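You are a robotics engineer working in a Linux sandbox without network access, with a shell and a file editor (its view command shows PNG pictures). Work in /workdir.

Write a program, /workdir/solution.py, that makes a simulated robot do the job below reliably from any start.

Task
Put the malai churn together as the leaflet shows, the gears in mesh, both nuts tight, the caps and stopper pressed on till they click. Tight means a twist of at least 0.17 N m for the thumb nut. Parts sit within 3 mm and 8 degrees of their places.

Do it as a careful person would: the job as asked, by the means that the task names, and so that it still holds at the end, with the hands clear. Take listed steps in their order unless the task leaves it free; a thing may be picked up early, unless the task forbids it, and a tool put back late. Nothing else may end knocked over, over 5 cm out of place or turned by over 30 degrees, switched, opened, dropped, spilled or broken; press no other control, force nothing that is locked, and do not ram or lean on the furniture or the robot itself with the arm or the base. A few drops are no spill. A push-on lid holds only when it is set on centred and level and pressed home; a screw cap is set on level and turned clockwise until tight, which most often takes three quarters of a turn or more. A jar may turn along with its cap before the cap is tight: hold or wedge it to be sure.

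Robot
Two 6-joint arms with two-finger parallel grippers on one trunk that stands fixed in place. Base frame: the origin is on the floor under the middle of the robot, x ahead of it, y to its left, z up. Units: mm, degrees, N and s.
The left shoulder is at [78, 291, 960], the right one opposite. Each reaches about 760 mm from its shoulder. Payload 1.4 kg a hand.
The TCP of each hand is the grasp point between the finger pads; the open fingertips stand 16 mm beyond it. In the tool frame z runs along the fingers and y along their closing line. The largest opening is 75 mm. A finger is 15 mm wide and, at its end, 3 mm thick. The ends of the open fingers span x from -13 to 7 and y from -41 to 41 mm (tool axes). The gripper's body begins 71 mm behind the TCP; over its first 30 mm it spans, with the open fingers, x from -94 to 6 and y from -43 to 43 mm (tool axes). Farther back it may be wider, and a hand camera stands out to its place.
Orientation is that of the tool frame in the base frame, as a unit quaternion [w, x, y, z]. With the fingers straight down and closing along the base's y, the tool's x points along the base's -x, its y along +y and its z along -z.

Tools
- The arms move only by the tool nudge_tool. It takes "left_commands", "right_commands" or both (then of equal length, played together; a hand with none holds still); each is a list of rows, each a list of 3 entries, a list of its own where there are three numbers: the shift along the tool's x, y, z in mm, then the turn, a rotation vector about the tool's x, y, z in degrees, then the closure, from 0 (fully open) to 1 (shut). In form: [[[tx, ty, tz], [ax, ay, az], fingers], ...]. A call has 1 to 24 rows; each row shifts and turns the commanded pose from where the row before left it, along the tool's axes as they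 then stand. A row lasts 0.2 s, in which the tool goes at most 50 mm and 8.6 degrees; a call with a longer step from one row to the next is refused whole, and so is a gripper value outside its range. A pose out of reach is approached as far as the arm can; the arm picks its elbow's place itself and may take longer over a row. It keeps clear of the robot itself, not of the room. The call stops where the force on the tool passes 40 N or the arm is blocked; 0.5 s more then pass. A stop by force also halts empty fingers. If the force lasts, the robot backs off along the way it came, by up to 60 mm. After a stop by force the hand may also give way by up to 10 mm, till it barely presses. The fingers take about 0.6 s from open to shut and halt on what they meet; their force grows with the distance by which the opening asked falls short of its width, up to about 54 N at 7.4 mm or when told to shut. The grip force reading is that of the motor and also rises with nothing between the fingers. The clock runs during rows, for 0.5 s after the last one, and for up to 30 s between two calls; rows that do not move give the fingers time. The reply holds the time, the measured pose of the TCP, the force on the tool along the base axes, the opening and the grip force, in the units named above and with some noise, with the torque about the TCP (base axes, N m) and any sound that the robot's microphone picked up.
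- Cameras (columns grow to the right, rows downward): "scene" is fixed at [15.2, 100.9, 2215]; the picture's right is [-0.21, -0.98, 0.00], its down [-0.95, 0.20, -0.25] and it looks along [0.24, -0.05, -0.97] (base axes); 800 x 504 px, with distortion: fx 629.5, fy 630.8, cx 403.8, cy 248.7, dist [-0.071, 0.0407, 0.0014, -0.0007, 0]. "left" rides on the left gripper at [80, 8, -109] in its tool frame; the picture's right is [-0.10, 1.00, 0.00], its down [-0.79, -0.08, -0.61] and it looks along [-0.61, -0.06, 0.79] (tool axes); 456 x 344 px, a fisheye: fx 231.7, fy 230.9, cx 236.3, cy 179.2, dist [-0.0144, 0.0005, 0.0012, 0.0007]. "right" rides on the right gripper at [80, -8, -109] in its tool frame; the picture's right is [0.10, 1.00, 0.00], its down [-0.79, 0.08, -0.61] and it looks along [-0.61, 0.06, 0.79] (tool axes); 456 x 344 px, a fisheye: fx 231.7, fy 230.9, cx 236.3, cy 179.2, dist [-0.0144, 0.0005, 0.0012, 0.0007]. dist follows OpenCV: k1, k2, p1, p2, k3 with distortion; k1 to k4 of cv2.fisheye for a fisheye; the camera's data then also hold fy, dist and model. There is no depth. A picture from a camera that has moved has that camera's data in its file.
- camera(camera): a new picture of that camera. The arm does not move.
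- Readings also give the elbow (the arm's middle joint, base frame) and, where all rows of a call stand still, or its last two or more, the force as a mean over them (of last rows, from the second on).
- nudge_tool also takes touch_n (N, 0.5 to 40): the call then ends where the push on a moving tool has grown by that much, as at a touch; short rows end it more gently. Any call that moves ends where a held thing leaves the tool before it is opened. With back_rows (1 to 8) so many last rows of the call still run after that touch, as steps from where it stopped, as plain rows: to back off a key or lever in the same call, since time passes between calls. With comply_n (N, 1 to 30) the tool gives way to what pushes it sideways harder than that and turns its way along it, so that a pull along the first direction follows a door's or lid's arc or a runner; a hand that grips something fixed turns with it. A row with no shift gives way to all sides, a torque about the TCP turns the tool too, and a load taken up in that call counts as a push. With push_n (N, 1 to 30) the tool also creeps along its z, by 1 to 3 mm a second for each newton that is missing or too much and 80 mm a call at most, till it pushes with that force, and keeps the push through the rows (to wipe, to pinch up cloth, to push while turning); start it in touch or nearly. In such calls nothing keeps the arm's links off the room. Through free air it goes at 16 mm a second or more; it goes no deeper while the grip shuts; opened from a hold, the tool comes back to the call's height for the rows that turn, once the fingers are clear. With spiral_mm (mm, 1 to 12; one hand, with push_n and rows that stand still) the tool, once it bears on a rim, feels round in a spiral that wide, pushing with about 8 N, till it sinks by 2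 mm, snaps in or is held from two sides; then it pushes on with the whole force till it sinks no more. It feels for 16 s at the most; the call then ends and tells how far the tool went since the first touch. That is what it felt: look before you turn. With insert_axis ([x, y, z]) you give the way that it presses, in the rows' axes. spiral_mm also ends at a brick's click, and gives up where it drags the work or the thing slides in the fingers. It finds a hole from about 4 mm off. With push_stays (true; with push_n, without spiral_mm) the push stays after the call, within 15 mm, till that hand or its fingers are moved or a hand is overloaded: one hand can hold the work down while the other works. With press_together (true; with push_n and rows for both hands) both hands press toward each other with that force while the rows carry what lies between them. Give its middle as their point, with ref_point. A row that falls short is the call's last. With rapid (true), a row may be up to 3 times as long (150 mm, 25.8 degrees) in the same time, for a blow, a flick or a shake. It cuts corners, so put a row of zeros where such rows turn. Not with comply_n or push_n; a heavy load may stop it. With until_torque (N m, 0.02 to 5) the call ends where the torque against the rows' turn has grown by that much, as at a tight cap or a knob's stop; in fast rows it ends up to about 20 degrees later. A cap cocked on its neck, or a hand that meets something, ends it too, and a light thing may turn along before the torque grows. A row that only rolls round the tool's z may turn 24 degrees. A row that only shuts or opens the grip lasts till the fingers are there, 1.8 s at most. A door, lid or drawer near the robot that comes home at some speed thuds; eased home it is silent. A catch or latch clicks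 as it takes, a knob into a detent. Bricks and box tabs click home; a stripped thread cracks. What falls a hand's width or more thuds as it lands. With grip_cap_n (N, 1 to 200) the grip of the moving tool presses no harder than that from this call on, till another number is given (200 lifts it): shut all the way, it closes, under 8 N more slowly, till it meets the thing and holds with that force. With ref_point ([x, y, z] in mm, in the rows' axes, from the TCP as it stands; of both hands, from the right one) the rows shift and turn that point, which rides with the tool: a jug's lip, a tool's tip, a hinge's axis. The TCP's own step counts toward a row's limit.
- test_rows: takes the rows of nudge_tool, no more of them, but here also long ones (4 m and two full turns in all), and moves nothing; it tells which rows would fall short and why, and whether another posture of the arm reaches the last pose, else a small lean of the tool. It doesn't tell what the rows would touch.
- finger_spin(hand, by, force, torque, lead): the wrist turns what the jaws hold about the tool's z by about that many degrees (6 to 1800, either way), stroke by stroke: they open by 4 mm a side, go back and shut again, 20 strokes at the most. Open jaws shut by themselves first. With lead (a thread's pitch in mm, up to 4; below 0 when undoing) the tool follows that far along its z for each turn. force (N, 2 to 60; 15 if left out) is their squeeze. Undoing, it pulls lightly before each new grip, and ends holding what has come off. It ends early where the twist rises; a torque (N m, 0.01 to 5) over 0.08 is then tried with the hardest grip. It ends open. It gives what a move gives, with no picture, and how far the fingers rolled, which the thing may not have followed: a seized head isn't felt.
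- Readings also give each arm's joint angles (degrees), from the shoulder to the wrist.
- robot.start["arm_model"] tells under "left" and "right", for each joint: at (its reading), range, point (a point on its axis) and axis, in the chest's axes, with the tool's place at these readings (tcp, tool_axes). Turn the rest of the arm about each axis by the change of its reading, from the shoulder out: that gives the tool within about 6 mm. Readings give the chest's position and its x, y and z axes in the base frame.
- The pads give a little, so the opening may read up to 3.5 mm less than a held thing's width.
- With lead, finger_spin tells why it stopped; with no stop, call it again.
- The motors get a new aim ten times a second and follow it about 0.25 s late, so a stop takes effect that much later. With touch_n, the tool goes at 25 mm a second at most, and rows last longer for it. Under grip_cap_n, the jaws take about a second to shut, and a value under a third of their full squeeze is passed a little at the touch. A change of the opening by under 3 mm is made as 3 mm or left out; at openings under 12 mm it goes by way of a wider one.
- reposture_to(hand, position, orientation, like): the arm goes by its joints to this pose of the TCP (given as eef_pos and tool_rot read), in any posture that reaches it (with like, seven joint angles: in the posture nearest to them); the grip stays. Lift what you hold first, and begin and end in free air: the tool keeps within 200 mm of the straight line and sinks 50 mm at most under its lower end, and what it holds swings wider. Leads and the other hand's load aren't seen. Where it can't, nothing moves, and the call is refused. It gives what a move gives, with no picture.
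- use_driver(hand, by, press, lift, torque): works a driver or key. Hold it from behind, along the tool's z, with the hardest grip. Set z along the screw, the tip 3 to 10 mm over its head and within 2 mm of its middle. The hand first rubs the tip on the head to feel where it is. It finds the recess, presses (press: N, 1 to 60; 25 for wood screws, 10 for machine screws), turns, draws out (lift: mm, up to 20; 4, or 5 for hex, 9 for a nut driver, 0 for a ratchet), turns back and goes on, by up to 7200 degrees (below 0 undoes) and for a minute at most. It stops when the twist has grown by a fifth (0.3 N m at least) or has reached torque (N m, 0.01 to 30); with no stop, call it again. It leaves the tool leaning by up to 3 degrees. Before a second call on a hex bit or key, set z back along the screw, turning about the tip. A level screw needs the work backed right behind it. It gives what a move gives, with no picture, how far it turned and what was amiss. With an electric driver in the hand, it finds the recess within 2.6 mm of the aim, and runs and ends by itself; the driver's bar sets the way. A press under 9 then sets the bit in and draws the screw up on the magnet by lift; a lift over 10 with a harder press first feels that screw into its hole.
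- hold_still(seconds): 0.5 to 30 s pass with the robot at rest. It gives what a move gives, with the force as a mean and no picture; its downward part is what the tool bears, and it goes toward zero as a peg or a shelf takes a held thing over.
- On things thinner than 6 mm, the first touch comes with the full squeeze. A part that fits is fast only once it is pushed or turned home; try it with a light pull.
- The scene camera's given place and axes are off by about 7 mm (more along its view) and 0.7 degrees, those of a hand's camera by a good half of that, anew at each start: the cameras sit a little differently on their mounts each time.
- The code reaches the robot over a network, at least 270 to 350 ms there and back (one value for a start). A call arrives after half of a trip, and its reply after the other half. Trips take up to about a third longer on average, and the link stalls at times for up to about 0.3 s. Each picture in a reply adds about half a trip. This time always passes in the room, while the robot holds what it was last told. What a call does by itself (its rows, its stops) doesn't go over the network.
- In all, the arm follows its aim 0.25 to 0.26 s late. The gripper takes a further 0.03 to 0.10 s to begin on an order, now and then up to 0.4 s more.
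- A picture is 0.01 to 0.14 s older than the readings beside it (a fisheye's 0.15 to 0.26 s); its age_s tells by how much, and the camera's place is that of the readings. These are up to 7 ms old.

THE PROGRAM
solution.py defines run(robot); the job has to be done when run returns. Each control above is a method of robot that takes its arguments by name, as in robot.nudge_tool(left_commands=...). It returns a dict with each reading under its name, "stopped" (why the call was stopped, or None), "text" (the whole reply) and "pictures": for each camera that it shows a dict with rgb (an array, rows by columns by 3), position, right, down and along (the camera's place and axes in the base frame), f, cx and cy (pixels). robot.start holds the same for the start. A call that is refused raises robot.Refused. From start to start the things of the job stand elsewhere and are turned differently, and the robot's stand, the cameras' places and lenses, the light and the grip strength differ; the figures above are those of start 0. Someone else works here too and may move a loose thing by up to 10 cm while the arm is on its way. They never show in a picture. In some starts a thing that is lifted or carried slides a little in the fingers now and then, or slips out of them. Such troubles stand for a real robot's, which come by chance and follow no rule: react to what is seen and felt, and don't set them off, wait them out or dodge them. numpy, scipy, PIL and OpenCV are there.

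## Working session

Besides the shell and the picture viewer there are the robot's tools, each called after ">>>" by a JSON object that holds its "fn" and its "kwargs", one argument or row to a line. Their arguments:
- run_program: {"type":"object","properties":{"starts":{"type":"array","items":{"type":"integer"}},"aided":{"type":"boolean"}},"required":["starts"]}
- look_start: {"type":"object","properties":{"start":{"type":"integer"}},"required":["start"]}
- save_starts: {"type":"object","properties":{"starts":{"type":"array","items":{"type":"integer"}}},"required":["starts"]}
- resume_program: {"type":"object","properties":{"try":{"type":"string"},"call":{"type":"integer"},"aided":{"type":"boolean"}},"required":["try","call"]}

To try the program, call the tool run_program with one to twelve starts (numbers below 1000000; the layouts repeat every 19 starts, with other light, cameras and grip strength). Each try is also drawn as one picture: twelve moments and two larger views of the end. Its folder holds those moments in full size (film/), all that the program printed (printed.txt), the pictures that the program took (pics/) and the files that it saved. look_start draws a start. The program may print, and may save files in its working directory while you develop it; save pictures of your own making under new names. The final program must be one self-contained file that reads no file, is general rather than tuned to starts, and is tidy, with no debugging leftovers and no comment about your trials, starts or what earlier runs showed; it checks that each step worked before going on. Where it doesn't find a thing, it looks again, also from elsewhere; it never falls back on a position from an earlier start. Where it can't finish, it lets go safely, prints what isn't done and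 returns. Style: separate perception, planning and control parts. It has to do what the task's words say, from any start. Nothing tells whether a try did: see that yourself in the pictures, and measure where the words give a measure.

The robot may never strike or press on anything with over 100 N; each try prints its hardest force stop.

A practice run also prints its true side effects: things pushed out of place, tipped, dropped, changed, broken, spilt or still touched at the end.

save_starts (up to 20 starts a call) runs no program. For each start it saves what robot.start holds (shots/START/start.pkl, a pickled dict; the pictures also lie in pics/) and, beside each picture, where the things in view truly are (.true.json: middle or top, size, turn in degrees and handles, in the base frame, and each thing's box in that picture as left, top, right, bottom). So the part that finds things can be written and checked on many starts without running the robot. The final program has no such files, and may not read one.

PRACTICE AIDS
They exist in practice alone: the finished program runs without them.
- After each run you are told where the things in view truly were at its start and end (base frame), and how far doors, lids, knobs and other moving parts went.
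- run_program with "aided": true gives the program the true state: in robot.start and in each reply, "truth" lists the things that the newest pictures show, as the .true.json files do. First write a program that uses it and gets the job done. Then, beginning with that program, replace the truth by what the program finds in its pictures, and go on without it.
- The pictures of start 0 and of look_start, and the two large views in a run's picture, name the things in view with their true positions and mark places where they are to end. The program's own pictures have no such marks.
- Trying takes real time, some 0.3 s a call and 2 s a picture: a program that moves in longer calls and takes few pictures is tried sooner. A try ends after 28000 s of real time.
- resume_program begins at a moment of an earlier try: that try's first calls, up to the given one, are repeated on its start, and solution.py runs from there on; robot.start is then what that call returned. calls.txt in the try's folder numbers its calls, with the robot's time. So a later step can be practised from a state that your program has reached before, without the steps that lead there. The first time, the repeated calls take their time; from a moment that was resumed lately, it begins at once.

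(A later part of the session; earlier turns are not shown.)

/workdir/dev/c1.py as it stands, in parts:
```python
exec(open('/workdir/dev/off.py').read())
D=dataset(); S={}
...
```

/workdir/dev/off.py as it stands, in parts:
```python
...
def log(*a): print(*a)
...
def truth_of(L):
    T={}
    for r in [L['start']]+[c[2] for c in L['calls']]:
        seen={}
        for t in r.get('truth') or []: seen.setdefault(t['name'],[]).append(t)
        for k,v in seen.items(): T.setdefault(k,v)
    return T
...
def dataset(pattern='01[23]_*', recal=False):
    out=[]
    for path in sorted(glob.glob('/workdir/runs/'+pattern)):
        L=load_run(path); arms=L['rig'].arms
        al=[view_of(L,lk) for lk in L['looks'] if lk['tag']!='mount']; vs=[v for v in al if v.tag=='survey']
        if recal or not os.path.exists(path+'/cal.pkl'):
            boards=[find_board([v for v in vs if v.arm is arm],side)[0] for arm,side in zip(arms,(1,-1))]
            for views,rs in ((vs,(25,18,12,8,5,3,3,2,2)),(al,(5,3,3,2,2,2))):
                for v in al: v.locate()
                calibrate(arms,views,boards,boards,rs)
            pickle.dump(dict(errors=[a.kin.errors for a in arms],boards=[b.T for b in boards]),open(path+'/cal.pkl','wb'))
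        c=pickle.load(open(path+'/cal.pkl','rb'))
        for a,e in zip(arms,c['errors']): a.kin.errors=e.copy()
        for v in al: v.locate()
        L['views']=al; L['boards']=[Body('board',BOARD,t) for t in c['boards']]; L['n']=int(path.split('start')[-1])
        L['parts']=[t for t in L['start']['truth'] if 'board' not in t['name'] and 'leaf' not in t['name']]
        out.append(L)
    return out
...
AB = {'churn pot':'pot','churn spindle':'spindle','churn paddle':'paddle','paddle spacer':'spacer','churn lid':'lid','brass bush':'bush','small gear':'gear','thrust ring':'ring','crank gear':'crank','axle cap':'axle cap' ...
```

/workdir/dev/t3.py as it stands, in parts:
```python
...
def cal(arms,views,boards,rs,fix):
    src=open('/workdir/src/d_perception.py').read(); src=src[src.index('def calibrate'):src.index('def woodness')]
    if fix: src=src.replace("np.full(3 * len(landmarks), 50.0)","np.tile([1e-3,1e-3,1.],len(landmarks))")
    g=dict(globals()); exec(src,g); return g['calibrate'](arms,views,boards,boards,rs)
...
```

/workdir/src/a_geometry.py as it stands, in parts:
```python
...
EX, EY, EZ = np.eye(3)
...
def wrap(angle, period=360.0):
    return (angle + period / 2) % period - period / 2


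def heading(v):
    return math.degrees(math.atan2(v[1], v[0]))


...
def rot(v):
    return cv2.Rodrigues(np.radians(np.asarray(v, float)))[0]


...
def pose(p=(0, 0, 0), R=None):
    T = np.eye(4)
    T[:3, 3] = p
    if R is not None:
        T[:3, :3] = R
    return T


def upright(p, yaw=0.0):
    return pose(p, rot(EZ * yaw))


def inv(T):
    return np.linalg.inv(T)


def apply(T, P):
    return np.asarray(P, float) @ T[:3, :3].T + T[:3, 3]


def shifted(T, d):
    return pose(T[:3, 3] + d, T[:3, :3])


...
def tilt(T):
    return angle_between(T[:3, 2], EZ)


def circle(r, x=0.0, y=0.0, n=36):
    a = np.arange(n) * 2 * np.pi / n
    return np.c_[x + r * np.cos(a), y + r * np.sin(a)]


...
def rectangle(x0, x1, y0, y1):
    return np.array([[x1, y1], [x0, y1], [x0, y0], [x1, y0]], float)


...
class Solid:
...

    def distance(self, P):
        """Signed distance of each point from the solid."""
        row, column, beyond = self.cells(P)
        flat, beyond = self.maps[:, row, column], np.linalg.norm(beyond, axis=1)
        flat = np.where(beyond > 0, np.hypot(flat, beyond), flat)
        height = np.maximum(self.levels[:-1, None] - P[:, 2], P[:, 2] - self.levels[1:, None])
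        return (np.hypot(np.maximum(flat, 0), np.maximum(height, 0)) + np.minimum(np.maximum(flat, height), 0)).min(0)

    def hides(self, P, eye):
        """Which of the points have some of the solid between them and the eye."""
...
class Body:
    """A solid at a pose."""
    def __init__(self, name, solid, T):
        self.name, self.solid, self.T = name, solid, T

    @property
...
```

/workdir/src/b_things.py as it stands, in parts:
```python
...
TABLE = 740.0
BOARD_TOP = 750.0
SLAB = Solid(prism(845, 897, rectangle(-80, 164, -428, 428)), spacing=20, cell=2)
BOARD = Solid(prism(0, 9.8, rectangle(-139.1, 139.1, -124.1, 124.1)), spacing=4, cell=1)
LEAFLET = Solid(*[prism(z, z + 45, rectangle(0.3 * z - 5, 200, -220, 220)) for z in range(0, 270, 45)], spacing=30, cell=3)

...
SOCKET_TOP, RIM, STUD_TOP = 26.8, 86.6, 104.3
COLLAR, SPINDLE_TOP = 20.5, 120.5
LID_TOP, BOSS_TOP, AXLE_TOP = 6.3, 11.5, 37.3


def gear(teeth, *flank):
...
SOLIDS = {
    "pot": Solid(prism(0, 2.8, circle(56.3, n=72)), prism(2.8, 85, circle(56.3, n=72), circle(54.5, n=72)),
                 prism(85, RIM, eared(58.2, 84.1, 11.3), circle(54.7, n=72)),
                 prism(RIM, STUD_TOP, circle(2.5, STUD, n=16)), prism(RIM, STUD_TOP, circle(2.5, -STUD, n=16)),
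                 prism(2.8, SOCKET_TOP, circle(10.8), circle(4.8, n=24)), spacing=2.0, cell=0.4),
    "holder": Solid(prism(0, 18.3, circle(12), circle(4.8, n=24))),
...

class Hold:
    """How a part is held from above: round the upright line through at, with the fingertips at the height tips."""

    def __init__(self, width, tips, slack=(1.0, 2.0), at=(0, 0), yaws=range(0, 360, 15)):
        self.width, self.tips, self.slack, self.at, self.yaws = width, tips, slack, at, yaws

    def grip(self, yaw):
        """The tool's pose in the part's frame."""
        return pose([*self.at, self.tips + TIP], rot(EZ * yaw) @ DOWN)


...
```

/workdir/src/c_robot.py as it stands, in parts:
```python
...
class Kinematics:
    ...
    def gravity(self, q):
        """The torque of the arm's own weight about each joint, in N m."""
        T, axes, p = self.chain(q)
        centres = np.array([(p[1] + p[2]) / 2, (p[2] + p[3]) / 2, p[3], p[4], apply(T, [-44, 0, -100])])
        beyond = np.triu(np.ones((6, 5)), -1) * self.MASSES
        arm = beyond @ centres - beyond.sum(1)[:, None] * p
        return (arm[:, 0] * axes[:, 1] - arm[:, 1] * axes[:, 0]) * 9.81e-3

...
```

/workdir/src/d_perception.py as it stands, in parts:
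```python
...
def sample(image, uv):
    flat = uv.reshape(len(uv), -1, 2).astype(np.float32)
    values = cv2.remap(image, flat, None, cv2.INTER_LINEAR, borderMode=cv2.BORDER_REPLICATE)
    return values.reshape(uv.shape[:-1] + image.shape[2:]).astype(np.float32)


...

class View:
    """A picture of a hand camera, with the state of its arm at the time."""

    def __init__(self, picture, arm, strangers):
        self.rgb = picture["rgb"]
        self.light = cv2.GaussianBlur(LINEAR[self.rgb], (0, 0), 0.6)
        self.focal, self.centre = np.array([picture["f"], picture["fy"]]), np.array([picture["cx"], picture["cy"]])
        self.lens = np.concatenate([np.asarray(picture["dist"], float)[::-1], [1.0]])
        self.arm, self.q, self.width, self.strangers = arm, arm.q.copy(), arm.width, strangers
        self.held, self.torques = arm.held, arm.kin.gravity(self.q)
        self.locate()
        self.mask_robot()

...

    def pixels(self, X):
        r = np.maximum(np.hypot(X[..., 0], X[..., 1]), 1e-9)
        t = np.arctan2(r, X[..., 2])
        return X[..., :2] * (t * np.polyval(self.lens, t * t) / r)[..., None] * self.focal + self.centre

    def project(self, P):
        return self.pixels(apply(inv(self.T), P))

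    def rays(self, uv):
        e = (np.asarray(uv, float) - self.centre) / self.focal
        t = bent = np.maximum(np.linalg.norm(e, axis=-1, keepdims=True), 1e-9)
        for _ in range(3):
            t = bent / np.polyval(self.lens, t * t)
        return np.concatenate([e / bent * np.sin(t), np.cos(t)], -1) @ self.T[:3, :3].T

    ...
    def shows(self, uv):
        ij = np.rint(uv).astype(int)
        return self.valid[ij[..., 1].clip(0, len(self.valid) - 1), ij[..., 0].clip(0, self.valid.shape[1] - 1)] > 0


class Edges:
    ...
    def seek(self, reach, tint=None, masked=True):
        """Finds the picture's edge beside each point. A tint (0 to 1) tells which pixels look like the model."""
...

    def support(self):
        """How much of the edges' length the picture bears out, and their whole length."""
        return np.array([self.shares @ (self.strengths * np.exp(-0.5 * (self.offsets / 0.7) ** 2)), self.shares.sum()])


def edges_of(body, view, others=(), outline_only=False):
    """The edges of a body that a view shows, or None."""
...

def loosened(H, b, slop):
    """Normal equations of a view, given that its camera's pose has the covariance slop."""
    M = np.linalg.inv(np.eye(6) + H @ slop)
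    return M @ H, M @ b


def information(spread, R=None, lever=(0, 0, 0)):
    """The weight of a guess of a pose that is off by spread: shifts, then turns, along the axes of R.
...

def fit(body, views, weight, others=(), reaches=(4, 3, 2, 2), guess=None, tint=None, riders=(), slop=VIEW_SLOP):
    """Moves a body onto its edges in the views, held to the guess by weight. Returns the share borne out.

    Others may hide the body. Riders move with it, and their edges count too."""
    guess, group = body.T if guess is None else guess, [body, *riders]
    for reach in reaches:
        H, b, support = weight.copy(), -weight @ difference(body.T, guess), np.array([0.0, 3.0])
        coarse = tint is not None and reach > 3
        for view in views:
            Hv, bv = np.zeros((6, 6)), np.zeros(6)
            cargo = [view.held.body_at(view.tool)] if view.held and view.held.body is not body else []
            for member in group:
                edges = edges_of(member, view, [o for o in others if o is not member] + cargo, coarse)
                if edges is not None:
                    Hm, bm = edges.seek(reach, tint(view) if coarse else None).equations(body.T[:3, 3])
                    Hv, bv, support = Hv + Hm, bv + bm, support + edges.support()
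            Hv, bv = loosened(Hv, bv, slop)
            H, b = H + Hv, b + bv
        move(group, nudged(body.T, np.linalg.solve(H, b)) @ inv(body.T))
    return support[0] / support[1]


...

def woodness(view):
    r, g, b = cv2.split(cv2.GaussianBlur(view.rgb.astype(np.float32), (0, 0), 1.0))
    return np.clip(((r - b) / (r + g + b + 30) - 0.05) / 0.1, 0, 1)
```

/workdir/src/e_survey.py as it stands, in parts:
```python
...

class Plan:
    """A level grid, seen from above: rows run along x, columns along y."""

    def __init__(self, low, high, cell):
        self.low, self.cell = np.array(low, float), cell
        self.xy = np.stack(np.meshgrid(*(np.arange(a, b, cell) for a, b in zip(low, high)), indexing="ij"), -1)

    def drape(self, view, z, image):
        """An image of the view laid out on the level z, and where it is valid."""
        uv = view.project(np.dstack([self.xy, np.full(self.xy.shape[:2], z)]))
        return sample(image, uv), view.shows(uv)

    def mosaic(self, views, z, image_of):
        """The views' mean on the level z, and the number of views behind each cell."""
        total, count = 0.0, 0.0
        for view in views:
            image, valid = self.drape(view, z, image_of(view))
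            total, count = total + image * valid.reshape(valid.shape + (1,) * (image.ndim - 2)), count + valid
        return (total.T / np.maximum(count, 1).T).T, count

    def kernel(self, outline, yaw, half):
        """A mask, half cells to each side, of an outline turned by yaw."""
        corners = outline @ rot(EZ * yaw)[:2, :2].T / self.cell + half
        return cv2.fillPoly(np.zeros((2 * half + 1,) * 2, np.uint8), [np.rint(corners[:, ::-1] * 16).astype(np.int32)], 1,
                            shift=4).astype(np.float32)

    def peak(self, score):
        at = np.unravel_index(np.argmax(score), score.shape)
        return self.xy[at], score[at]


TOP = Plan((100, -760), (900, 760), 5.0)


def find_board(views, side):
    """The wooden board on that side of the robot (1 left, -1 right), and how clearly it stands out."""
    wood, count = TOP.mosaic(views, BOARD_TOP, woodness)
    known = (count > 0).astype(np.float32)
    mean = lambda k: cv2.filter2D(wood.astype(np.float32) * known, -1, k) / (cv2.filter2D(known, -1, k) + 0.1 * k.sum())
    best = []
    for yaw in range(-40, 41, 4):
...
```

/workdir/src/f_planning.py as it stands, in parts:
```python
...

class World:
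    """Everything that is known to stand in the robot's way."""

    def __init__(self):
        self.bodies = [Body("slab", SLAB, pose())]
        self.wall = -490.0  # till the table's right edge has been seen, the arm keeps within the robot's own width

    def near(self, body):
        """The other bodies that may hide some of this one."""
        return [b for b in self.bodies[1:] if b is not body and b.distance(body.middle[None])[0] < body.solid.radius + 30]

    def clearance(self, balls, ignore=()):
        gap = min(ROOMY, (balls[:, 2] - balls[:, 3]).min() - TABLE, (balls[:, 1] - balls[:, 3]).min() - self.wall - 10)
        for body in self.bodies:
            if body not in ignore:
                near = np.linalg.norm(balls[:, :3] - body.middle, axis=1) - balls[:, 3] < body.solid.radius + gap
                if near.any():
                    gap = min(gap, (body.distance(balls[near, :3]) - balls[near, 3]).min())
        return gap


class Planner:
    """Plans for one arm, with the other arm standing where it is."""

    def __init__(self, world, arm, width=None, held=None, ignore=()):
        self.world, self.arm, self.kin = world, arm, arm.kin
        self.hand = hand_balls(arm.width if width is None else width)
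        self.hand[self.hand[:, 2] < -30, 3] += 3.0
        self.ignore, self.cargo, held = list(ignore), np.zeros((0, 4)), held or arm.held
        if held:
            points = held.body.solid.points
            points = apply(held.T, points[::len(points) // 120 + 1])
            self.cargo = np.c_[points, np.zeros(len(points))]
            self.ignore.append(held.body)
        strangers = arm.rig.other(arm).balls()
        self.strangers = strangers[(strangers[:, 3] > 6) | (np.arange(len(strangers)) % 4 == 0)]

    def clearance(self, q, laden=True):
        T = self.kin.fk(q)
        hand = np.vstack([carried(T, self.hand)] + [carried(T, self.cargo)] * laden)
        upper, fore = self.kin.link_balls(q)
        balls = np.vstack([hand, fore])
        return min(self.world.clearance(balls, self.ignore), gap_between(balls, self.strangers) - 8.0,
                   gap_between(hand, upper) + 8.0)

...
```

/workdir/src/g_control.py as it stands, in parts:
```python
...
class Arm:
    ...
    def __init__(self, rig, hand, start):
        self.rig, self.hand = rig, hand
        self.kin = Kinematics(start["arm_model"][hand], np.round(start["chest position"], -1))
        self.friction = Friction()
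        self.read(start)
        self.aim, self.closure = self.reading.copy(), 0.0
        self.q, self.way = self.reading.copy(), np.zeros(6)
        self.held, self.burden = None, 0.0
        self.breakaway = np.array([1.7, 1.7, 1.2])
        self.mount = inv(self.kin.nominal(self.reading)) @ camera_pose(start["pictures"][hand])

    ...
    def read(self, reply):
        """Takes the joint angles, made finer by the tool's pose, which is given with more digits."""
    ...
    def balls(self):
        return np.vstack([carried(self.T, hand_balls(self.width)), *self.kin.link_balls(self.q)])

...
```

View /workdir/tmp/v1.png

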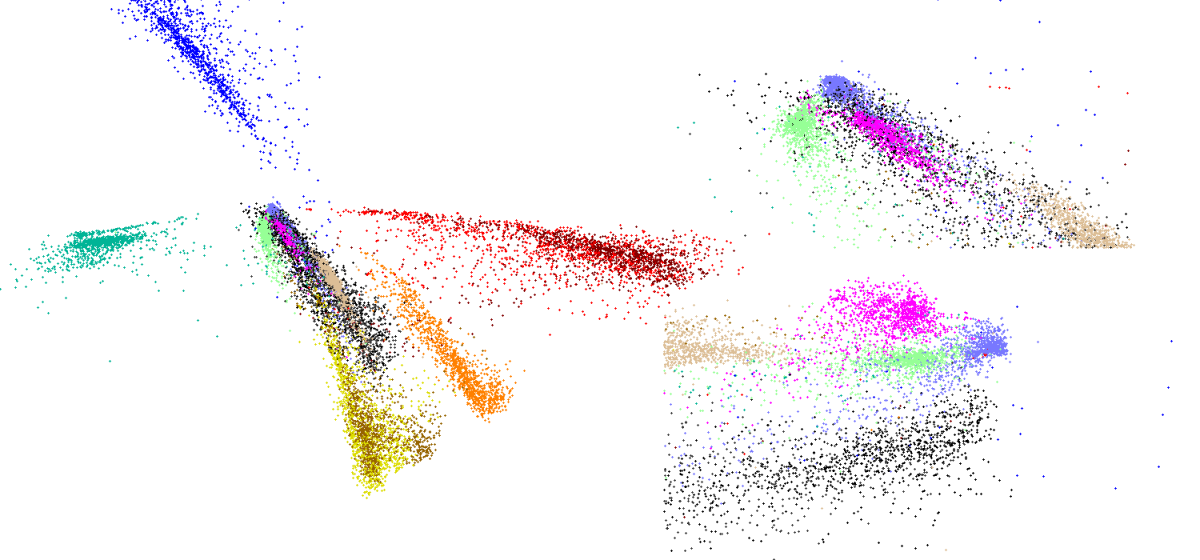

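```bash
cd /workdir && python3 - <<'E'
p='/workdir/src/e_survey.py'; s=open(p).read()
s=s[:s.index("class Plan:")]+'''class Plan:
    """A level grid, seen from above: rows run along x, columns along y."""

    def __init__(self, low, high, cell):
        self.cell = cell
        self.xy = np.stack(np.meshgrid(*(np.arange(a, b, cell) for a, b in zip(low, high)), indexing="ij"), -1)

    def points(self, z):
        return np.dstack([self.xy, np.full(self.xy.shape[:2], z)])

    def mosaic(self, views, z, image_of):
        """The median of the views' images laid out on the level z, and where any of them is valid."""
        layers = []
        for view in views:
            uv = view.project(self.points(z))
            layers.append(np.where(view.shows(uv), sample(image_of(view), uv), np.inf))
        layers = np.sort(layers, axis=0)
        count = np.isfinite(layers).sum(0)
        middle = np.take_along_axis(layers, np.array([(count - 1) // 2, count // 2]), 0).mean(0)
        return np.where(count > 0, middle, 0).astype(np.float32), count > 0

    def kernel(self, outline, yaw, half):
        """A mask, half cells to each side, of an outline turned by yaw."""
        corners = np.rint((outline @ rot(EZ * yaw)[:2, :2].T / self.cell + half)[:, ::-1] * 16).astype(np.int32)
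        return cv2.fillPoly(np.zeros((2 * half + 1,) * 2, np.uint8), [corners], 1, shift=4).astype(np.float32)

    def contrast(self, image, known, inner, outer, yaw=0.0):
        """For each cell, the image's mean inside the inner outline less its mean between that and the outer one."""
        half = math.ceil(np.linalg.norm(outer, axis=1).max() / self.cell)
        inside, known = self.kernel(inner, yaw, half), known.astype(np.float32)
        total = lambda values, kernel: cv2.filter2D(values, -1, kernel, borderType=cv2.BORDER_CONSTANT)
        mean = lambda kernel: total(image * known, kernel) / (total(known, kernel) + 0.1 * kernel.sum())
        return mean(inside) - mean(self.kernel(outer, yaw, half) * (1 - inside))

    def peak(self, score):
        at = np.unravel_index(np.argmax(score), score.shape)
        return float(score[at]), self.xy[at]


TOP = Plan((100, -760), (950, 760), 5.0)


def strongest(options):
    return max(options, key=lambda option: option[0])


def find_board(views, side):
    """How clearly the wooden board on that side of the robot (1 left, -1 right) stands out, and the board."""
    wood, known = TOP.mosaic(views, BOARD_TOP, woodness)
    shapes, here = (rectangle(-140, 140, -125, 125), rectangle(-165, 165, -150, 150)), side * TOP.xy[..., 1] > 60
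    score, xy, yaw = strongest((*TOP.peak(TOP.contrast(wood, known, *shapes, yaw) * here), yaw) for yaw in range(-40, 41, 4))
    return score, Body("board", BOARD, upright([*xy, TABLE], yaw))


def table_colour(views, boards):
    """The colour of the bare table, sampled behind the boards and between them; it serves as the camera's white."""
    a, b = (board.T[:3, 3] for board in boards)
    P = [(a + b) / 2 + [x, y, 0] for x in range(-140, 141, 20) for y in range(-120, 121, 20) if math.hypot(x, y) > 90]
    P = np.array([p for p in P if min(board.distance(p[None])[0] for board in boards) > 20])
    seen = [sample(view.light, view.project(P)[:, None])[view.shows(view.project(P)), 0] for view in views]
    seen = np.vstack(seen)
    return np.median(seen / seen.sum(1, keepdims=True), axis=0) * np.median(seen.sum(1))


def find_table_edges(views, boards):
    """The x of the table's front edge and the y of its right edge, where the wall is."""
    bare, known = TOP.mosaic(views, TABLE, lambda view: view.tint("table"))
    x, y = TOP.xy[:, 0, 0], TOP.xy[0, :, 1]
    middle, right = np.mean([board.T[:2, 3] for board in boards], axis=0), boards[1].T[1, 3] - 140

    def onset(profile, places, allowed):
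        rise = np.convolve(profile, np.r_[np.ones(8), -np.ones(8)], "same")
        return float(places[np.argmax(np.where(allowed, rise, -np.inf))])

    across, along = (y > right - 60) & (y < middle[1] + 300), np.abs(x - middle[0]) < 140
    front = onset(bare[:, across].mean(1), x, x < middle[0] - 100)
    return front, onset(bare[along].sum(0) / (known[along].sum(0) + 1), y, y < right)


def find_leaflet(views, boards):
    """How clearly the foot of the leaflet stands out behind the boards, and the leaflet."""
    pale, known = TOP.mosaic(views, TABLE + 3, lambda view: view.tint("paper"))
    shapes = rectangle(0, 40, -210, 210), rectangle(-35, 40, -230, 230)
    behind = TOP.xy[..., 0] > min(board.T[0, 3] for board in boards)
    score, xy, yaw = strongest((*TOP.peak(TOP.contrast(pale, known, *shapes, yaw) * behind), yaw) for yaw in range(-30, 31, 2))
    return score, Body("leaflet", LEAFLET, upright([*xy, TABLE], yaw))


def find_pot(views, low, high):
    """The pot, sought by its rim between two corners, with the share of its edges that the views bear out."""
    plan = Plan(low, high, 2.0)
    steep, known = plan.mosaic(views, TABLE + RIM, steepness)
    _, xy = plan.peak(plan.contrast(steep, known, circle(60.5), circle(70)) * 60.5 ** 2
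                      - plan.contrast(steep, known, circle(52.5), circle(70)) * 52.5 ** 2)
    views = nearest(views, [*xy, TABLE + RIM], 5)
    pot = Body("pot", SOLIDS["pot"], upright([*xy, TABLE]))
    fit(pot, views, information([5, 5, 0.3, 0.2, 0.2, 0.01]), reaches=(6, 4, 3))
    _, pot = strongest((support(turned, views, reach=3), turned) for turned in (pot.turned(yaw) for yaw in range(0, 180, 3)))
    return fit(pot, views, information([3, 3, 0.3, 0.2, 0.2, 3]), reaches=(3, 3, 2, 2)), pot


def find_spindle(views, boards):
    """The spindle and its holder near a corner of a board, with the share of their edges that the views bear out."""
    found = []
    for board, x, y in itertools.product(boards, (-HOLDER[0], HOLDER[0]), (-HOLDER[1], HOLDER[1])):
        holder, spindle = (Body(name, SOLIDS[name], board.T @ upright([x, y, 10])) for name in ("holder", "spindle"))
        score = fit(spindle, nearest(views, spindle.middle, 5), information([2, 2, 0.2, 0.2, 0.2, 0.1]), [holder, spindle],
                    riders=[holder])
        found.append((score, spindle, holder))
    return strongest(found)


def nearest(views, point, count, reach=math.inf):
    """The nearest views that show a point and what is round it."""
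    around = np.asarray(point) + 12 * np.array([0 * EX, EX, -EX, EY, -EY])
    distance = lambda view: np.linalg.norm(view.T[:3, 3] - point)
    return sorted((v for v in views if distance(v) < reach and v.shows(v.project(around)).all()), key=distance)[:count]


# ======================================================================================================
# Perception: telling the parts and how they lie
# ======================================================================================================

FLAT = information([4, 4, 0.3, 0.3, 0.3, 15])  # the weights of guesses for a part that stands, and for any other
LOOSE = information([4, 4, 1.5, 10, 10, 15])


def sightings(views, name, world, low, high):
    """Places between two corners where the views show a patch like the named part, the clearest first."""
    kind, plan, level = KINDS[name], Plan(low, high, 2.5), BOARD_TOP + 5
    tint, known = plan.mosaic(views, level, lambda view: view.tint(kind.colour))
    P = plan.points(level).reshape(-1, 3)
    for body in world.parts:
        known &= (body.distance(P) > 3).reshape(known.shape)
    score = plan.contrast(tint, known, circle(kind.patch), circle(1.3 * kind.patch + 14))
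    score *= known & world.on_table(plan.xy)
    for _ in range(8):
        clarity, xy = plan.peak(score)
        if clarity > 0.1:
            yield clarity, np.array([*xy, level])
        score[np.linalg.norm(plan.xy - xy, axis=2) < kind.patch + 9] = 0


def centred(spot, views, name):
    """The middle of the part's coloured patch at a spot."""
    kind, reach = KINDS[name], SOLIDS[name].radius
    plan = Plan(spot[:2] - 1.6 * reach, spot[:2] + 1.6 * reach, max(1.0, reach / 20))
    tint, _ = plan.mosaic(views, spot[2], lambda view: view.tint(kind.colour))
    xy = spot[:2]
    for _ in range(4):
        weights = tint * (np.linalg.norm(plan.xy - xy, axis=2) < 1.1 * reach)
        xy = (np.tensordot(weights, plan.xy, 2) + xy) / (weights.sum() + 1)
    return np.array([*xy, spot[2]])


def ways_to_lie(name, spot, world):
    """Poses in which the part may rest at a spot, each with whether it stands flat."""
    kind, solid = KINDS[name], SOLIDS[name]
    faces = [rot(EZ * yaw) @ rot(EX * flip) for yaw in kind.yaws for flip in (0, 180)[:1 if kind.two_faced else 2]]
    turns = [(R, True) for R in faces]
    turns += [(rot(EZ * yaw) @ R, False) for R in kind.sides for yaw in range(0, 180 if kind.two_faced else 360, 20)]
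    for outward in world.ledges(spot, solid.radius):
        turns += [(rot(np.cross(EZ, outward) * angle) @ R, False) for R in faces for angle in kind.leans]
    for R, flat in turns:
        body = Body(name, solid, pose(spot - R @ kind.centre, R))
        world.set_down(body)
        yield body, flat and world.bears(body)


def likeness(body, views, others):
    """How well the body's silhouette covers its colour in the views (0 to 1)."""
    both, either, into = 0.0, 1.0, inv(body.T)
    steps = np.linspace(-1, 1, 27)
    disc = np.array([(a, b) for a in steps for b in steps if a * a + b * b <= 1])
    for view in views:
        eye = view.T[:3, 3]
        distance = np.linalg.norm(body.middle - eye)
        uv = view.project(body.middle) + disc * (body.solid.radius + 4) * view.focal / distance
        uv = uv[view.shows(uv)]
        if len(uv):
            ends = eye + view.rays(uv) * (distance + body.solid.radius)
            covered = body.solid.hides(apply(into, ends), apply(into, eye))
            tint = sample(view.tint(KINDS[body.name].colour), uv[:, None])[:, 0]
            for other in others:
                tint[other.solid.hides(apply(inv(other.T), ends), apply(inv(other.T), eye)) & ~covered] = 0
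            both, either = both + tint @ covered, either + np.maximum(tint, covered).sum()
    return both / either


def recognise(name, spot, views, world):
    """The named part as it best fits the views at a spot, and a score for that (0 to 1)."""
    kind, spot = KINDS[name], centred(spot, views, name)
    tint = lambda view: view.tint(kind.colour)
    parts = [part for part in world.parts if part.distance(spot[None])[0] < SOLIDS[name].radius + 20]
    others = parts + world.boards
    guesses = sorted(((likeness(body, views, parts) + 0.04 * flat, body, flat) for body, flat in ways_to_lie(name, spot, world)),
                     key=lambda guess: -guess[0])
    fitted = []
    for _, body, flat in guesses[:7] + [guess for guess in guesses[7:] if guess[2]][:2]:
        body.flat = flat
        borne = fit(body, views, FLAT if flat else LOOSE, others, (7, 5, 3, 2, 2), tint=tint)
        fitted.append(((borne + likeness(body, views, parts)) / 2 + 0.03 * flat, body))
    score, body = strongest(fitted)
    if kind.twins:
        _, twin = strongest((support(twin, views, others), twin) for twin in map(body.turned, kind.twins))
        body.T = twin.T
        score = (fit(body, views, FLAT if body.flat else LOOSE, others, (2, 2)) + likeness(body, views, parts)) / 2
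    if kind.two_faced and tilt(body.T) > 90:
        body.T = body.T @ pose(EZ * 2 * kind.centre[2], rot(EX * 180))
    return score, body


'''
open(p,'w').write(s)

p='/workdir/src/a_geometry.py'; s=open(p).read()
s=s.replace('''        self.name, self.solid, self.T = name, solid, T
''','''        self.name, self.solid, self.T, self.flat = name, solid, T, True
''').replace('''    def distance(self, P):
        return self.solid.distance(apply(inv''','''    def turned(self, yaw):
        return self.at(self.T @ upright(0 * EZ, yaw))

    def distance(self, P):
        return self.solid.distance(apply(inv''').replace('''def heading(v):''','''def ramp(x, low, high):
    return np.clip((x - low) / (high - low), 0, 1)


def heading(v):''')
open(p,'w').write(s)

p='/workdir/src/d_perception.py'; s=open(p).read()
s=s.replace('''        self.held, self.torques = arm.held, arm.kin.gravity(self.q)
''','''        self.held, self.torques, self.tints = arm.held, arm.kin.gravity(self.q), {}
''')
s=s.replace('''    def pixels(self, X):''','''    def tint(self, colour):
        """How much each pixel looks like the colour (0 to 1)."""
        self.tints = self.tints or {name: np.uint8(255 * share) for name, share in tints(self.light / self.arm.white).items()}
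        return self.tints[colour] / np.float32(255)

    def pixels(self, X):''')
s=s.replace('''class View:''','''def tints(light):
    """Maps of the colours that matter, from a picture in linear light in which the bare table is 1."""
    r, g, b = cv2.split(cv2.pow(light.astype(np.float32) / 5, 1 / 2.2))
    grey = (r + g + b) / 3
    small = cv2.resize(np.uint8(np.clip(200 * grey, 0, 255)), None, fx=0.25, fy=0.25, interpolation=cv2.INTER_AREA)
    bright = np.log((grey + 0.03) / (cv2.resize(cv2.medianBlur(small, 25), grey.shape[::-1]) / np.float32(200) + 0.03))
    u, v = (r - g) / (3 * grey + 0.12), (b - g) / (3 * grey + 0.12)
    red, blue = ramp(u + 1.5 * v, 0.06, 0.14) * ramp(u, 0.08, 0.14), ramp(v, 0.06, 0.12)
    orange, yellow = ramp(u + 0.55 * v, 0.08, 0.12) * (1 - red), ramp(-v - 1.1 * u, 0, 0.05) * ramp(-v, 0.09, 0.15)
    dull = ramp(u, 0.075, 0.05) * ramp(np.abs(v), 0.07, 0.045)
    soft_u, soft_v = (cv2.GaussianBlur(c, (0, 0), 1.0) for c in (u, v))
    return {"red": red, "blue": blue, "orange": orange, "yellow": yellow, "teal": ramp(-u, 0.05, 0.11) * (1 - blue),
            "black": ramp(bright, -0.4, -0.7) * (1 - np.maximum.reduce([red, blue, orange, yellow])),
            "white": ramp(bright, 0.1, 0.3) * dull * ramp(u, 0.005, 0.015), "paper": ramp(grey, 0.5, 0.65) * ramp(u, 0.01, 0.02) * dull,
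            "grey": ramp(soft_u + soft_v, 0.008, 0.02) * dull * ramp(bright, -0.9, -0.6), "table": ramp(np.abs(soft_u), 0.024, 0.012)}


def woodness(view):
    r, g, b = cv2.split(cv2.GaussianBlur(view.rgb.astype(np.float32), (0, 0), 1.0))
    return ramp((r - b) / (r + g + b + 30), 0.05, 0.15)


def steepness(view):
    grey = np.log(cv2.GaussianBlur(view.rgb.astype(np.float32).mean(2), (0, 0), 1.0) + 30)
    return np.tanh(cv2.magnitude(cv2.Sobel(grey, -1, 1, 0), cv2.Sobel(grey, -1, 0, 1)))


class View:''')
s=s[:s.rindex("def woodness(view):")]
s=s.replace('''def loosened(H, b, slop):''','''def support(body, views, others=(), reach=2):
    """The share of a body's edges that the views bear out."""
    seen = [edges_of(body, view, others) for view in views]
    borne, whole = sum((edges.seek(reach).support(0.35 * reach) for edges in seen if edges), np.array([0.0, 3.0]))
    return borne / whole


def loosened(H, b, slop):''')
s=s.replace("def support(self):","def support(self, within=0.7):").replace("(self.offsets / 0.7) ** 2)), self.shares","(self.offsets / within) ** 2)), self.shares")
import re
head,tail=s.split("def fit(body",1)
tail=re.sub(r"(?<![.\w])support\b(?!\()","tally",tail)
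s=head+"def fit(body"+tail
open(p,'w').write(s)

p='/workdir/src/b_things.py'; s=open(p).read()
s=s.replace("LID_TOP, BOSS_TOP, AXLE_TOP = 6.3, 11.5, 37.3\n","LID_TOP, BOSS_TOP, AXLE_TOP = 6.3, 11.5, 37.3\nHOLDER = (89.0, 71.0)  # the spindle's holder, from the middle of its board\n")
s=s.replace("rectangle(0.3 * z - 5, 200, -220, 220)","rectangle(0.55 * z - 5, 205, -218, 218)")
s=s.replace('''class Hold:''','''class Kind:
    """How a loose part looks and may lie.

    patch: the radius of its coloured patch; yaws: turns to try when it stands; twins: turns that leave its outline
    alike; sides: ways to lie on its side; leans: tilts at which it may rest on a board's edge."""

    def __init__(self, colour, patch, height, yaws=(0,), twins=(), sides=(rot(EY * 90),), leans=(15, 28, 40, 54, 68),
                 two_faced=False):
        self.colour, self.patch, self.centre, self.yaws, self.twins = colour, patch, EZ * height, yaws, twins
        self.sides, self.leans, self.two_faced = sides, leans, two_faced


KINDS = {
    "lid": Kind("teal", 55, 4, range(0, 180, 10), (0, 180), (), (8,)),
    "crank": Kind("red", 30, 5, (0, 7), [k * 360 / 26 for k in range(26)], (), (9, 16)),
    "paddle": Kind("blue", 13, 9.15, range(0, 180, 10), (), [rot(EY * a) @ rot(EX * 90) for a in (11.7, -11.7)], (12, 30), True),
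    "spacer": Kind("red", 10, 4, two_faced=True),
    "ring": Kind("white", 11, 2, two_faced=True),
    "bush": Kind("yellow", 12, 8),
    "gear": Kind("yellow", 12, 8, (0, 18), range(0, 180, 36)),
    "nut": Kind("black", 11, 9),
    "axle cap": Kind("black", 11, 7.5),
    "spindle cap": Kind("orange", 8, 7.5),
    "stopper": Kind("grey", 12, 9),
}


class Hold:''')
open(p,'w').write(s)

p='/workdir/src/f_planning.py'; s=open(p).read()
old=s[s.index("class World:"):s.index("    def clearance(self, balls")]
s=s.replace(old,'''class World:
    """Everything that is known to stand on the table or in the robot's way."""

    def __init__(self):
        self.fixtures, self.boards, self.parts = [Body("slab", SLAB, pose())], [], []
        self.front, self.wall = 0.0, -490.0  # till the table's edges have been seen, the arms keep near the robot
        self.floor = TABLE + 150  # nothing unknown reaches higher than this

    @property
    def bodies(self):
        return self.fixtures + self.boards + self.parts

    def near(self, body):
        """The other bodies that may hide some of this one."""
        return [b for b in self.boards + self.parts if b is not body and b.distance(body.middle[None])[0] < body.solid.radius + 30]

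    def on_table(self, xy, margin=0.0):
        """Whether these places are on the table, and not behind the leaflet's foot or far from both boards."""
        P = np.concatenate([xy, np.full(xy.shape[:-1] + (1,), TABLE + 5)], -1).reshape(-1, 3)
        near = np.min([board.distance(P) for board in self.boards], axis=0) < 230
        clear = np.min([body.distance(P) for body in self.fixtures], axis=0) > margin
        return (near & clear & (P[:, 0] > self.front + margin) & (P[:, 1] > self.wall + margin)).reshape(xy.shape[:-1])

    def ground(self, P):
        """The height of the table or the board under each point."""
        on = [np.all(np.abs(apply(inv(board.T), P)[:, :2]) < BOARD.high[:2] - 1, axis=1) for board in self.boards]
        return np.where(np.any(on, axis=0), BOARD_TOP, TABLE)

    def set_down(self, body):
        P = apply(body.T, body.solid.points)
        body.T = shifted(body.T, EZ * (self.ground(P) - P[:, 2]).max())

    def bears(self, body):
        """Whether the ground is right under the body's middle, and not only under its rim."""
        return apply(body.T, body.solid.points)[:, 2].min() < self.ground(body.middle[None])[0] + 1

    def ledges(self, point, reach):
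        """The outward directions of the boards' edges that are within reach of a point."""
        for board in self.boards:
            local = apply(inv(board.T), point)
            beyond = np.abs(local[:2]) - BOARD.high[:2]
            for k in (0, 1):
                if abs(beyond[k]) < reach and beyond[1 - k] < reach:
                    yield board.T[:3, k] * np.sign(local[k])

''').replace("(balls[:, 2] - balls[:, 3]).min() - TABLE,","(balls[:, 2] - balls[:, 3]).min() - self.floor,")
open(p,'w').write(s)
p='/workdir/src/g_control.py'; s=open(p).read()
s=s.replace("        self.held, self.burden = None, 0.0\n","        self.held, self.burden, self.white = None, 0.0, None\n"); open(p,'w').write(s)
p='/workdir/dev/off.py'; s=open(p).read()
s=s.replace("arm],side)[0]","arm],side)[1]"); open(p,'w').write(s)
E
cat > dev/r1.py <<'E'
exec(open('/workdir/dev/off.py').read())
def scene(L):
    vs=[v for v in L['views'] if v.tag=='survey']; W=World(); W.boards=L['boards']
    for arm in L['rig'].arms: arm.white=table_colour([v for v in vs if v.arm is arm],W.boards)
    W.front,W.wall=find_table_edges(vs,W.boards); sl,leaf=find_leaflet(vs,W.boards); W.fixtures.append(leaf)
    sp,pot=find_pot(vs,(180,-300),(700,300)); ss,spindle,holder=find_spindle(vs,W.boards); W.parts+=[pot,spindle,holder]
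    return W,vs,(sl,sp,ss)
if __name__=='__main__':
  for path in sorted(glob.glob('/workdir/runs/01[23]_*')):
    L=dataset(path.split('/')[-1])[0]; t0=time.time(); W,vs,sc=scene(L); pot,spindle,_=W.parts; leaf=W.fixtures[1]
    T={AB[t['name']]:t for t in L['parts']}; c=np.array(T['pot']['centre']); lf=truth_of(L).get('churn leaflet',[dict(centre=[0,0,0],yaw=0)])[0]
    print(L['n'],np.round(sc,2),'front',W.front-c[0],'wall',W.wall-c[1],'pot',(pot.T[:3,3]-c)[:2].round(1),round(wrap(heading(pot.T[:3,0])-T['pot']['yaw'],180),1),'spi',(spindle.T[:3,3]-T['spindle']['centre'])[:2].round(1),apply(inv(W.boards[0].T),spindle.T[:3,3])[:2].round(1),round(wrap(heading(W.boards[0].T[:3,0])-T['spindle']['yaw'],60)),'leaf',(apply(leaf.T,[96,0,0])-lf['centre'])[:2].round(),round(heading(leaf.T[:3,0])-lf['yaw']-90),'%.1fs'%(time.time()-t0))
E
python3 dev/r1.py
```

```text
0 [0.59 0.69 0.58] front -191.0 wall -608.0 pot [-2.1 -0.3] -0.4 spi [-0.8 -0.3] [-90.6 -70.4] 30 leaf [ 1. 11.] 0 3.5s
1 [0.59 0.69 0.59] front -160.0 wall -620.0 pot [-1.9 -0.6] -0.2 spi [-0.5 -0.9] [-90.4 -70.3] -30 leaf [ 1. -2.] 0 3.6s
3 [0.63 0.61 0.61] front -211.0 wall -609.0 pot [-0.9  0.1] -0.1 spi [-0.2 -0.5] [-90.3 -70.3] -29 leaf [1. 3.] 0 3.5s
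4 [0.46 0.7  0.52] front -171.0 wall -628.0 pot [-0.8 -0.2] 0.1 spi [-1.  -0.4] [-90.8 -70.5] -30 leaf [1. 8.] 0 3.5s
10 [0.55 0.65 0.5 ] front -204.0 wall -577.0 pot [-1.1 -1.1] 0.1 spi [-0.6 -1.9] [-90.3 -71. ] -30 leaf [-0. -0.] 0 3.3s
11 [0.61 0.63 0.55] front -154.0 wall -585.0 pot [-1.6 -0.2] 0.2 spi [-0.6  0.3] [-89.9 -70.4] 30 leaf [5. 7.] 0 3.4s
2 [0.56 0.69 0.6 ] front -135.0 wall -649.0 pot [-0.8  0.2] -0.4 spi [-1.1 -0.5] [-90.7 -70.6] 30 leaf [0. 3.] 0 3.3s
5 [0.58 0.68 0.49] front -205.0 wall -607.0 pot [-0.8 -0. ] 0.4 spi [-0.4 -0.6] [-90.9 -71. ] -30 leaf [ 5. -0.] -1 3.8s
6 [0.57 0.69 0.52] front -173.0 wall -592.0 pot [-0.7 -1.4] 0.1 spi [-0.5 -1.2] [-90.7 -70.7] -30 leaf [716. 180.] -90 3.9s
7 [0.48 0.61 0.56] front -231.0 wall -634.0 pot [-1.8 -1.4] 0.5 spi [-1.6 -1.7] [-90.7 -70.8] -30 leaf [ 0. -3.] -1 3.6s
8 [0.52 0.68 0.55] front -168.0 wall -642.0 pot [-1.3 -0.1] 0.5 spi [-1.4 -1. ] [-90.3 -71.3] -30 leaf [751.  40.] -90 4.0s
9 [0.64 0.67 0.59] front -156.0 wall -594.0 pot [-0.9 -0.9] 0.0 spi [-0.6 -1.1] [-90.3 -70.7] -30 leaf [795. -48.] -80 3.7s
```

```bash
cd /workdir; ls; ls src dev tmp; wc -l src/* dev/*; cat build.sh
```

```text
__pycache__
build.sh
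dev
pics
runs
shots
solution.py
src
start0
tmp
dev:
a2.py
a4.py
a5.py
a6.py
ba0.py
ba1.py
base0.py
c1.py
ck.py
common.py
ctl0.py
edge.py
fin.py
harness.py
kin.py
m1.py
m2.py
off.py
p1.py
p2.py
p3.py
p4.py
p5.py
p6.py
r1.py
s1.py
shapes.py
t1.py
t2.py
t3.py
util.py
v1.py
v2.py

src:
a_geometry.py
b_things.py
c_robot.py
d_perception.py
e_survey.py
f_planning.py
g_control.py
h_job.py

tmp:
E.pkl
a.png
b.png
ba_005_start15.pkl
ba_005_start23.pkl
ba_005_start4.pkl
c.png
col.pkl
fin.pkl
m0.png
m1.png
m2.png
m3.png
o1
o2
shapes.json
v1.png
   259 src/a_geometry.py
   113 src/b_things.py
   143 src/c_robot.py
   291 src/d_perception.py
   218 src/e_survey.py
   144 src/f_planning.py
   231 src/g_control.py
   217 src/h_job.py
    59 dev/a2.py
    14 dev/a4.py
     8 dev/a5.py
    14 dev/a6.py
    17 dev/ba0.py
    95 dev/ba1.py
    38 dev/base0.py
    42 dev/c1.py
    31 dev/ck.py
    39 dev/common.py
    67 dev/ctl0.py
   182 dev/edge.py
    67 dev/fin.py
    47 dev/harness.py
    79 dev/kin.py
    41 dev/m1.py
    50 dev/m2.py
    80 dev/off.py
    24 dev/p1.py
    43 dev/p2.py
    37 dev/p3.py
    30 dev/p4.py
    15 dev/p5.py
    31 dev/p6.py
    12 dev/r1.py
    24 dev/s1.py
    57 dev/shapes.py
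    24 dev/t1.py
    17 dev/t2.py
    28 dev/t3.py
    47 dev/util.py
    11 dev/v1.py
    15 dev/v2.py
  3001 total
#!/bin/sh
# build.sh -> final program;  build.sh dev/x.py [more] -> dev program with harness
cd /workdir
if [ -z "$1" ]; then cat src/*.py | grep -v '#D$' > solution.py; else cat src/*.py dev/ck.py "$@" dev/harness.py > solution.py; fi
python3 -m py_compile solution.py
```

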